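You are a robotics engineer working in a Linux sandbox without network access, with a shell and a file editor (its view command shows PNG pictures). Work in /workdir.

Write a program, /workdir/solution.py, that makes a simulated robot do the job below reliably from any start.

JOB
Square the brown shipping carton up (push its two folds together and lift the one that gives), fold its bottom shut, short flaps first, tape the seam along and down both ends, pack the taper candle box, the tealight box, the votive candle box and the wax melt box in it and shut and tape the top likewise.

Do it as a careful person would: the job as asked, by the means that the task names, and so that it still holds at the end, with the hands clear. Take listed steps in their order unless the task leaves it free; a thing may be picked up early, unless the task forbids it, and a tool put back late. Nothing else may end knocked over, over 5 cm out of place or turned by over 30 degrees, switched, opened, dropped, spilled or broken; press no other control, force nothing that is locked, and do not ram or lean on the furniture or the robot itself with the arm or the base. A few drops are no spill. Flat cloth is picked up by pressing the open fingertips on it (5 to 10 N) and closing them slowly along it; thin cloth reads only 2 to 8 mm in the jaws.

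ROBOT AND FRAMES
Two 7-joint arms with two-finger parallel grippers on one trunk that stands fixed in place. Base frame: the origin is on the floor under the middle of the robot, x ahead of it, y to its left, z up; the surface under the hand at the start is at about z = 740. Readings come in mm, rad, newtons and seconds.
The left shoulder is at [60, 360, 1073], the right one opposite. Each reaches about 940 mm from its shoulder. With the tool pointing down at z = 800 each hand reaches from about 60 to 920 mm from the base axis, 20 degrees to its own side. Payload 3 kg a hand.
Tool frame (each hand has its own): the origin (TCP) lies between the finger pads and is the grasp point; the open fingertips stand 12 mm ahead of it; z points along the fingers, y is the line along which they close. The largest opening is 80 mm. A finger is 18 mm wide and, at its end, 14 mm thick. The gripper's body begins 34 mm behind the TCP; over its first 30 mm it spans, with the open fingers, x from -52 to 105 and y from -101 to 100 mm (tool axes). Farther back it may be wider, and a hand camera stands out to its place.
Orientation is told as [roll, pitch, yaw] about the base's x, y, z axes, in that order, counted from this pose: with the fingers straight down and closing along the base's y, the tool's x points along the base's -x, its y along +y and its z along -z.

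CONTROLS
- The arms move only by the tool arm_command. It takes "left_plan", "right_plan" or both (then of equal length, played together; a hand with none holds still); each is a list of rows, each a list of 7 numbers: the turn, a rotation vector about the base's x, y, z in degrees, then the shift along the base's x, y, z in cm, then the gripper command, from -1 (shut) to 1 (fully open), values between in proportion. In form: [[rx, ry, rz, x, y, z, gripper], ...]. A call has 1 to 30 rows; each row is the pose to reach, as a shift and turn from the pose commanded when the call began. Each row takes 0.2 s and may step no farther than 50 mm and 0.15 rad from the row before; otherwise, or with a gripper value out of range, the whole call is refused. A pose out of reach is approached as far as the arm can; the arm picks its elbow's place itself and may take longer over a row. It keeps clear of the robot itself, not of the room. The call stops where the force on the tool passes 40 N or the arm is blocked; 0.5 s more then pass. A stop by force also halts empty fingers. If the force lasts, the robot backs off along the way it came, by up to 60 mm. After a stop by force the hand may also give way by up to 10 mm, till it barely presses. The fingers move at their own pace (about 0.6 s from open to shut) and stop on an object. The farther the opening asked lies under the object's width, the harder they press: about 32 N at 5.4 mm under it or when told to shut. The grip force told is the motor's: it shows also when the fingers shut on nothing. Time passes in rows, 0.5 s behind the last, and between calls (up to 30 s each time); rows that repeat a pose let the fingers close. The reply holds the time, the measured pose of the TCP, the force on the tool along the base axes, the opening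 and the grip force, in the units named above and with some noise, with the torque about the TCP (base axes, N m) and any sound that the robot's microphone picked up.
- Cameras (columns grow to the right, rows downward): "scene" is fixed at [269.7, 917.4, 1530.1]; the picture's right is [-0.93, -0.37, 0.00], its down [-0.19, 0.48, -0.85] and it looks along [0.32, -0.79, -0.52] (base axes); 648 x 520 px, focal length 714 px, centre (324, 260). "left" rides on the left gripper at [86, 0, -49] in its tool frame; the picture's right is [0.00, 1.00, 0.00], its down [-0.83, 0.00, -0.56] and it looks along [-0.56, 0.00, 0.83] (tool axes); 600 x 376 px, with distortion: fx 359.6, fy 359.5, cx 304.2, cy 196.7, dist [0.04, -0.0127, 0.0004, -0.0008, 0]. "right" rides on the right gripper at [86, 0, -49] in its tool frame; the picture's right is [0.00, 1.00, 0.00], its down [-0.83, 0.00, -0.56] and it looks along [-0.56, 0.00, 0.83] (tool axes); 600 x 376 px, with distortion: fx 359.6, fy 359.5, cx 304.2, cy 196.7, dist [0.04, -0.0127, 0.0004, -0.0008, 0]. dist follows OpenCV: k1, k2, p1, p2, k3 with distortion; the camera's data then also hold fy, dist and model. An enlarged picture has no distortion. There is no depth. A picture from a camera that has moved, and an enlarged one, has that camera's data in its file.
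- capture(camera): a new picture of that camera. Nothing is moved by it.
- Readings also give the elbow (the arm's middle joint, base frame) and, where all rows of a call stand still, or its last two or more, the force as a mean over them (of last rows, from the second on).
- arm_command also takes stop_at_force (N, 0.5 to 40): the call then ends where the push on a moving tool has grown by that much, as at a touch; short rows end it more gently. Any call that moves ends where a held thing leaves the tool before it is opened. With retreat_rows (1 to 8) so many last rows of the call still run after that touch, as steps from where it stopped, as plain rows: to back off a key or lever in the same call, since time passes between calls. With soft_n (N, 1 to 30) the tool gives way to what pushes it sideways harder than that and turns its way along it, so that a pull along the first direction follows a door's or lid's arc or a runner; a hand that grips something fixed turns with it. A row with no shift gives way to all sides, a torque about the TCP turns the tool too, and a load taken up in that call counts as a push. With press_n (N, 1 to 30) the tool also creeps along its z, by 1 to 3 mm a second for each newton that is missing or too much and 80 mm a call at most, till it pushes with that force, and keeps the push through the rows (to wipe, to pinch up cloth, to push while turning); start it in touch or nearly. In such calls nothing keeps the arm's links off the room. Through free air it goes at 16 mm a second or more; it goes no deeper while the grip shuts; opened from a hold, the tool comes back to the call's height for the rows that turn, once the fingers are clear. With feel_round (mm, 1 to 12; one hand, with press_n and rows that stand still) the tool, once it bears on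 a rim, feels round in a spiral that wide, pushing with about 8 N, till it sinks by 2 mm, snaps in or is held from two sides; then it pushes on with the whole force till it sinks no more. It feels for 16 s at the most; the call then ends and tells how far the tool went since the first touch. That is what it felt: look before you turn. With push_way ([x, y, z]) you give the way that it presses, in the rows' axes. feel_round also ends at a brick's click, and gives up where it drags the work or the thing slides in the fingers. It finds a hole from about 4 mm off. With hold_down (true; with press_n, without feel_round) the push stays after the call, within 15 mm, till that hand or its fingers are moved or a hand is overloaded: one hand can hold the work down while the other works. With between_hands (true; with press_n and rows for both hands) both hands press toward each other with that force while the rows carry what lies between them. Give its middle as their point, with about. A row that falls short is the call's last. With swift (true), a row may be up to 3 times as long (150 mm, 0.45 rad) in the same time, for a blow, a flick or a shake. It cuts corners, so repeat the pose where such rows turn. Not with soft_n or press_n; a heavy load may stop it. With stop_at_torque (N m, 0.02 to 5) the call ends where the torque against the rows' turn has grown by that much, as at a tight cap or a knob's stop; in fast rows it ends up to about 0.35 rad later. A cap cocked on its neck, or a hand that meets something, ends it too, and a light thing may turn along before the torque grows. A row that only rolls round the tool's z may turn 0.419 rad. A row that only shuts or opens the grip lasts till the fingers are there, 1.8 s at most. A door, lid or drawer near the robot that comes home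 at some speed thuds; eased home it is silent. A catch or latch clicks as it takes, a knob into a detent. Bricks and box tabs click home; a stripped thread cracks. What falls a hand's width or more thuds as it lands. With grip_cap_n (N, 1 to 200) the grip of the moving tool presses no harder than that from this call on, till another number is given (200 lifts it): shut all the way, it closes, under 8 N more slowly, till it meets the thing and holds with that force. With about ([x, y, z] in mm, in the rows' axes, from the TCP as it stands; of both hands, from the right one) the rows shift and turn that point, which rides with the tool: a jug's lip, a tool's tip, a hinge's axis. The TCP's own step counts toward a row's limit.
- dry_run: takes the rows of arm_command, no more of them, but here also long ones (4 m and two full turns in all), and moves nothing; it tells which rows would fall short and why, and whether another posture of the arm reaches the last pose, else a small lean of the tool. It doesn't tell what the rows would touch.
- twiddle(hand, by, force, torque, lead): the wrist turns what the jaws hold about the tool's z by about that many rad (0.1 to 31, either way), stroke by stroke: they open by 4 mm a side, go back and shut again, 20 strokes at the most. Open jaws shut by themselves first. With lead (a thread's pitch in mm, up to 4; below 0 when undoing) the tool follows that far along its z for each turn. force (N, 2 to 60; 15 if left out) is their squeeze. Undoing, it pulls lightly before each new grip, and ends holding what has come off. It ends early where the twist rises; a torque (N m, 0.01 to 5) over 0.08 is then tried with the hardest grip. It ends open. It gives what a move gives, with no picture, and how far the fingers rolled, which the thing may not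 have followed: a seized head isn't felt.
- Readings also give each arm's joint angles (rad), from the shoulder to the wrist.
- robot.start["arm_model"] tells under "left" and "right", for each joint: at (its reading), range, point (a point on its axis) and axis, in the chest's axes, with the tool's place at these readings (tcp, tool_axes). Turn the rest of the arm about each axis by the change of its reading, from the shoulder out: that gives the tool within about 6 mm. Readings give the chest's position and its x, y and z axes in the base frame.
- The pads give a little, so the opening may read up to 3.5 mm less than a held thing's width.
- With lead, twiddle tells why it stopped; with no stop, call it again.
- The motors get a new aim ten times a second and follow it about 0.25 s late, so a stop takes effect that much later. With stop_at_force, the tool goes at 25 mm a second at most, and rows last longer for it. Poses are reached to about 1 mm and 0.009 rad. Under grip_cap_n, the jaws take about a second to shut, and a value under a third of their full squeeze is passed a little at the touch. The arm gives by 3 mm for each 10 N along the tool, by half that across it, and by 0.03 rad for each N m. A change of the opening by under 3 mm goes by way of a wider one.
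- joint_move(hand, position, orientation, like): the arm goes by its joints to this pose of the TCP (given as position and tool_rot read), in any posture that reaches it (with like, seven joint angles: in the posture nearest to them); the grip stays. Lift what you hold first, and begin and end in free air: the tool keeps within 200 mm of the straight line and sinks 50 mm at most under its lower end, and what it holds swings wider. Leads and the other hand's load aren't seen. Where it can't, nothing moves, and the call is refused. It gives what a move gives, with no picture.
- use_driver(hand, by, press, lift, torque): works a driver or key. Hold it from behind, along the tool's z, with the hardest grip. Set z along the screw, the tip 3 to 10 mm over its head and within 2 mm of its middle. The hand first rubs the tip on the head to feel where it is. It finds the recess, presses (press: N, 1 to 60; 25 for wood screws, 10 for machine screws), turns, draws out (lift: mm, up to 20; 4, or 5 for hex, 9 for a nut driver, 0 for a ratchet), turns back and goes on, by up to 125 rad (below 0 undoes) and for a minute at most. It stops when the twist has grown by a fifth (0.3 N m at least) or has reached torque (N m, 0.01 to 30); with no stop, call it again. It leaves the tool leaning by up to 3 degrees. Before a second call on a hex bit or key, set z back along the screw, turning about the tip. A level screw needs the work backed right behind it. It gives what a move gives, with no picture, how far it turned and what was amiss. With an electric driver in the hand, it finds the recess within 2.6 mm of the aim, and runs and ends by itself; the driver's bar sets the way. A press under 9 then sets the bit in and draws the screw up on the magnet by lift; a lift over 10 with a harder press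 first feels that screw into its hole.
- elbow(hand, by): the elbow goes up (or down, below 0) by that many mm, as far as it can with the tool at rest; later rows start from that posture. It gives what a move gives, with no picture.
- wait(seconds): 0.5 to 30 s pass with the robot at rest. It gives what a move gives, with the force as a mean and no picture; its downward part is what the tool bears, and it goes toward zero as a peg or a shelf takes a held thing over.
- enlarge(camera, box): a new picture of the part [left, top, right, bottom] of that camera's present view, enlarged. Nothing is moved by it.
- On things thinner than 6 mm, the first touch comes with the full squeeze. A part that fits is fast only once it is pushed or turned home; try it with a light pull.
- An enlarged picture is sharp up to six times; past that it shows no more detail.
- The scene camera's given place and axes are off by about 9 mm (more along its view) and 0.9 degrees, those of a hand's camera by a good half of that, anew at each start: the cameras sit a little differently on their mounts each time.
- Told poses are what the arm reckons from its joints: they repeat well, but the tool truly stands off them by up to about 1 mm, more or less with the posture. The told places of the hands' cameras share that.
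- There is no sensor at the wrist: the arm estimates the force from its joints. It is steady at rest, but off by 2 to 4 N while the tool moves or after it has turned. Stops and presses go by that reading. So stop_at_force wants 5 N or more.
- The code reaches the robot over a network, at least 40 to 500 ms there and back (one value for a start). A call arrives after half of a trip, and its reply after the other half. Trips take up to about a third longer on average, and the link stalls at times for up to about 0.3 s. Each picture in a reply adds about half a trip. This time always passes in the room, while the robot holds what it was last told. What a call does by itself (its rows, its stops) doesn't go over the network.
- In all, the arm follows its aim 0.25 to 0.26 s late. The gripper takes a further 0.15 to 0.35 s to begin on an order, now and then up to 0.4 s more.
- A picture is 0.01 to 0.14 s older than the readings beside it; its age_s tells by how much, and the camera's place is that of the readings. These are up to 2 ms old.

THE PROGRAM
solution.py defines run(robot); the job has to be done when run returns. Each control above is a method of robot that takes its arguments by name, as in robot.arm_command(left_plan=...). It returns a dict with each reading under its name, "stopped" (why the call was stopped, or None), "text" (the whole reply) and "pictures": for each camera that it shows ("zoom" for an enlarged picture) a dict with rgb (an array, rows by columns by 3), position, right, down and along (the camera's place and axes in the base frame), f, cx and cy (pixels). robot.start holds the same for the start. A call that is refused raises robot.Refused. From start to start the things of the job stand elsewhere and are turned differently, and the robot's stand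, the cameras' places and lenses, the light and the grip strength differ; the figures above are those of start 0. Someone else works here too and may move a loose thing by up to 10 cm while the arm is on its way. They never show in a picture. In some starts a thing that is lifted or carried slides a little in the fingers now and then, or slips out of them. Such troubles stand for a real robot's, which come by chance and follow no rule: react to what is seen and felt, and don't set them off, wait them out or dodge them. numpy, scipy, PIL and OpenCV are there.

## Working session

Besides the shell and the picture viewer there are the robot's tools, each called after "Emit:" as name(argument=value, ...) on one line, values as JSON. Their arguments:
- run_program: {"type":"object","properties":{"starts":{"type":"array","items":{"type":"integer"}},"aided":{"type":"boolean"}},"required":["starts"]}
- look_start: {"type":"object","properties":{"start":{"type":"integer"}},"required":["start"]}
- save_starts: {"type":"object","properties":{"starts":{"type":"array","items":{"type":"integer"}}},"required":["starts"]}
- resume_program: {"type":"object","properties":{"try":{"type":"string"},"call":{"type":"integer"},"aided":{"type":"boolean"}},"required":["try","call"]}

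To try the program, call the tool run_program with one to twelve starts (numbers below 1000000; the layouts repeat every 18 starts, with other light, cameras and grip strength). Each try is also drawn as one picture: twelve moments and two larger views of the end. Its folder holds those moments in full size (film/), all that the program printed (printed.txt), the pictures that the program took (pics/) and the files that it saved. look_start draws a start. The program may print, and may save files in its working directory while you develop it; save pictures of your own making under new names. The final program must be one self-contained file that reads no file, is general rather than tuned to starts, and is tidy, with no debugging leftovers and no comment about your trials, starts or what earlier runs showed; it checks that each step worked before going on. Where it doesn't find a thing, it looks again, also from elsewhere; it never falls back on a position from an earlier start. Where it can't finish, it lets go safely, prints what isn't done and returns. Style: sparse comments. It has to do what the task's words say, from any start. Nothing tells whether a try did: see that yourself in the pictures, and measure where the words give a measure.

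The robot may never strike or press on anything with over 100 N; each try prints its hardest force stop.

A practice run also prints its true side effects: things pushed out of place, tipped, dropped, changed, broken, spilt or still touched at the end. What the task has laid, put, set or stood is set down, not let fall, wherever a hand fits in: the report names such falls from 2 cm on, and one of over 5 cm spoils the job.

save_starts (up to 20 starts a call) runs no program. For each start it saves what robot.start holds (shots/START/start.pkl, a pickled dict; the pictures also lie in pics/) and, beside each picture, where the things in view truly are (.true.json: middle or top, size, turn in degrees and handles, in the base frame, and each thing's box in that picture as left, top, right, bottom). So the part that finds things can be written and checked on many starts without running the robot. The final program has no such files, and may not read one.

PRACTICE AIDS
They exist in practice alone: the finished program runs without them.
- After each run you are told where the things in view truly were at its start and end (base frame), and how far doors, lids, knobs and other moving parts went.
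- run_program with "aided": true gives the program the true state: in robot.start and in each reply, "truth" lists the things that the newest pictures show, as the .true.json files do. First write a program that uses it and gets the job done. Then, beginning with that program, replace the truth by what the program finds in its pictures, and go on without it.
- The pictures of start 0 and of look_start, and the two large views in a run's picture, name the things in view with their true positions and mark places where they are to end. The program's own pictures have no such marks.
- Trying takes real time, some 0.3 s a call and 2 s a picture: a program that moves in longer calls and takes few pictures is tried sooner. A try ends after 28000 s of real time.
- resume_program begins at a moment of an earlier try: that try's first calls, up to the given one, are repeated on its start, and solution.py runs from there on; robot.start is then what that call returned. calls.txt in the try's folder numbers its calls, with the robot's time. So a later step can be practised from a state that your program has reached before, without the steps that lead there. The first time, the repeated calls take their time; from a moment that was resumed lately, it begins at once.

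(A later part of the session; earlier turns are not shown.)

View /workdir/v/m4.png

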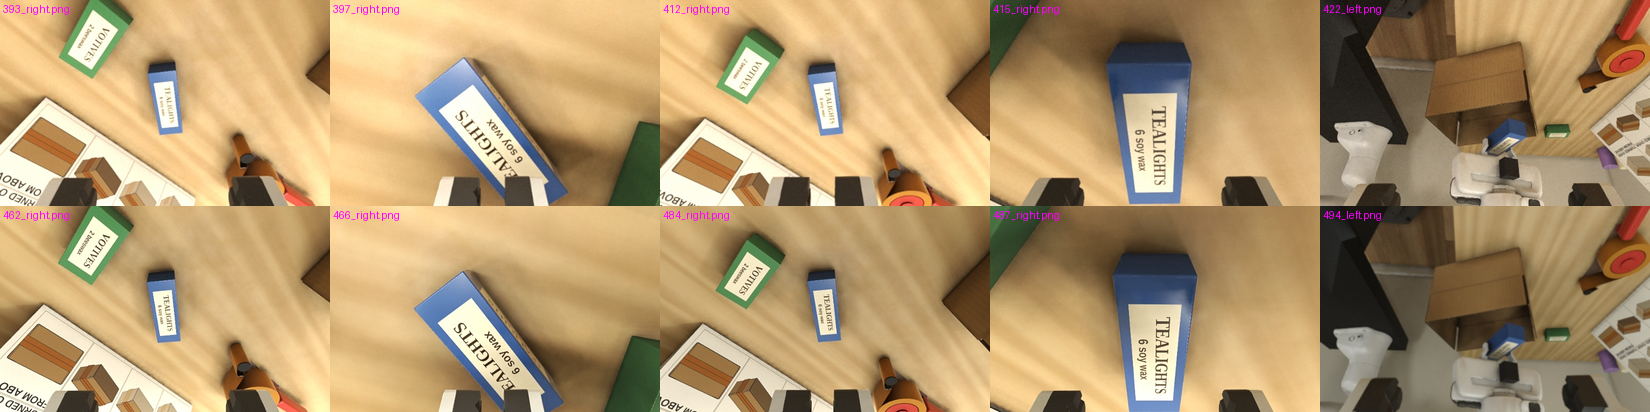

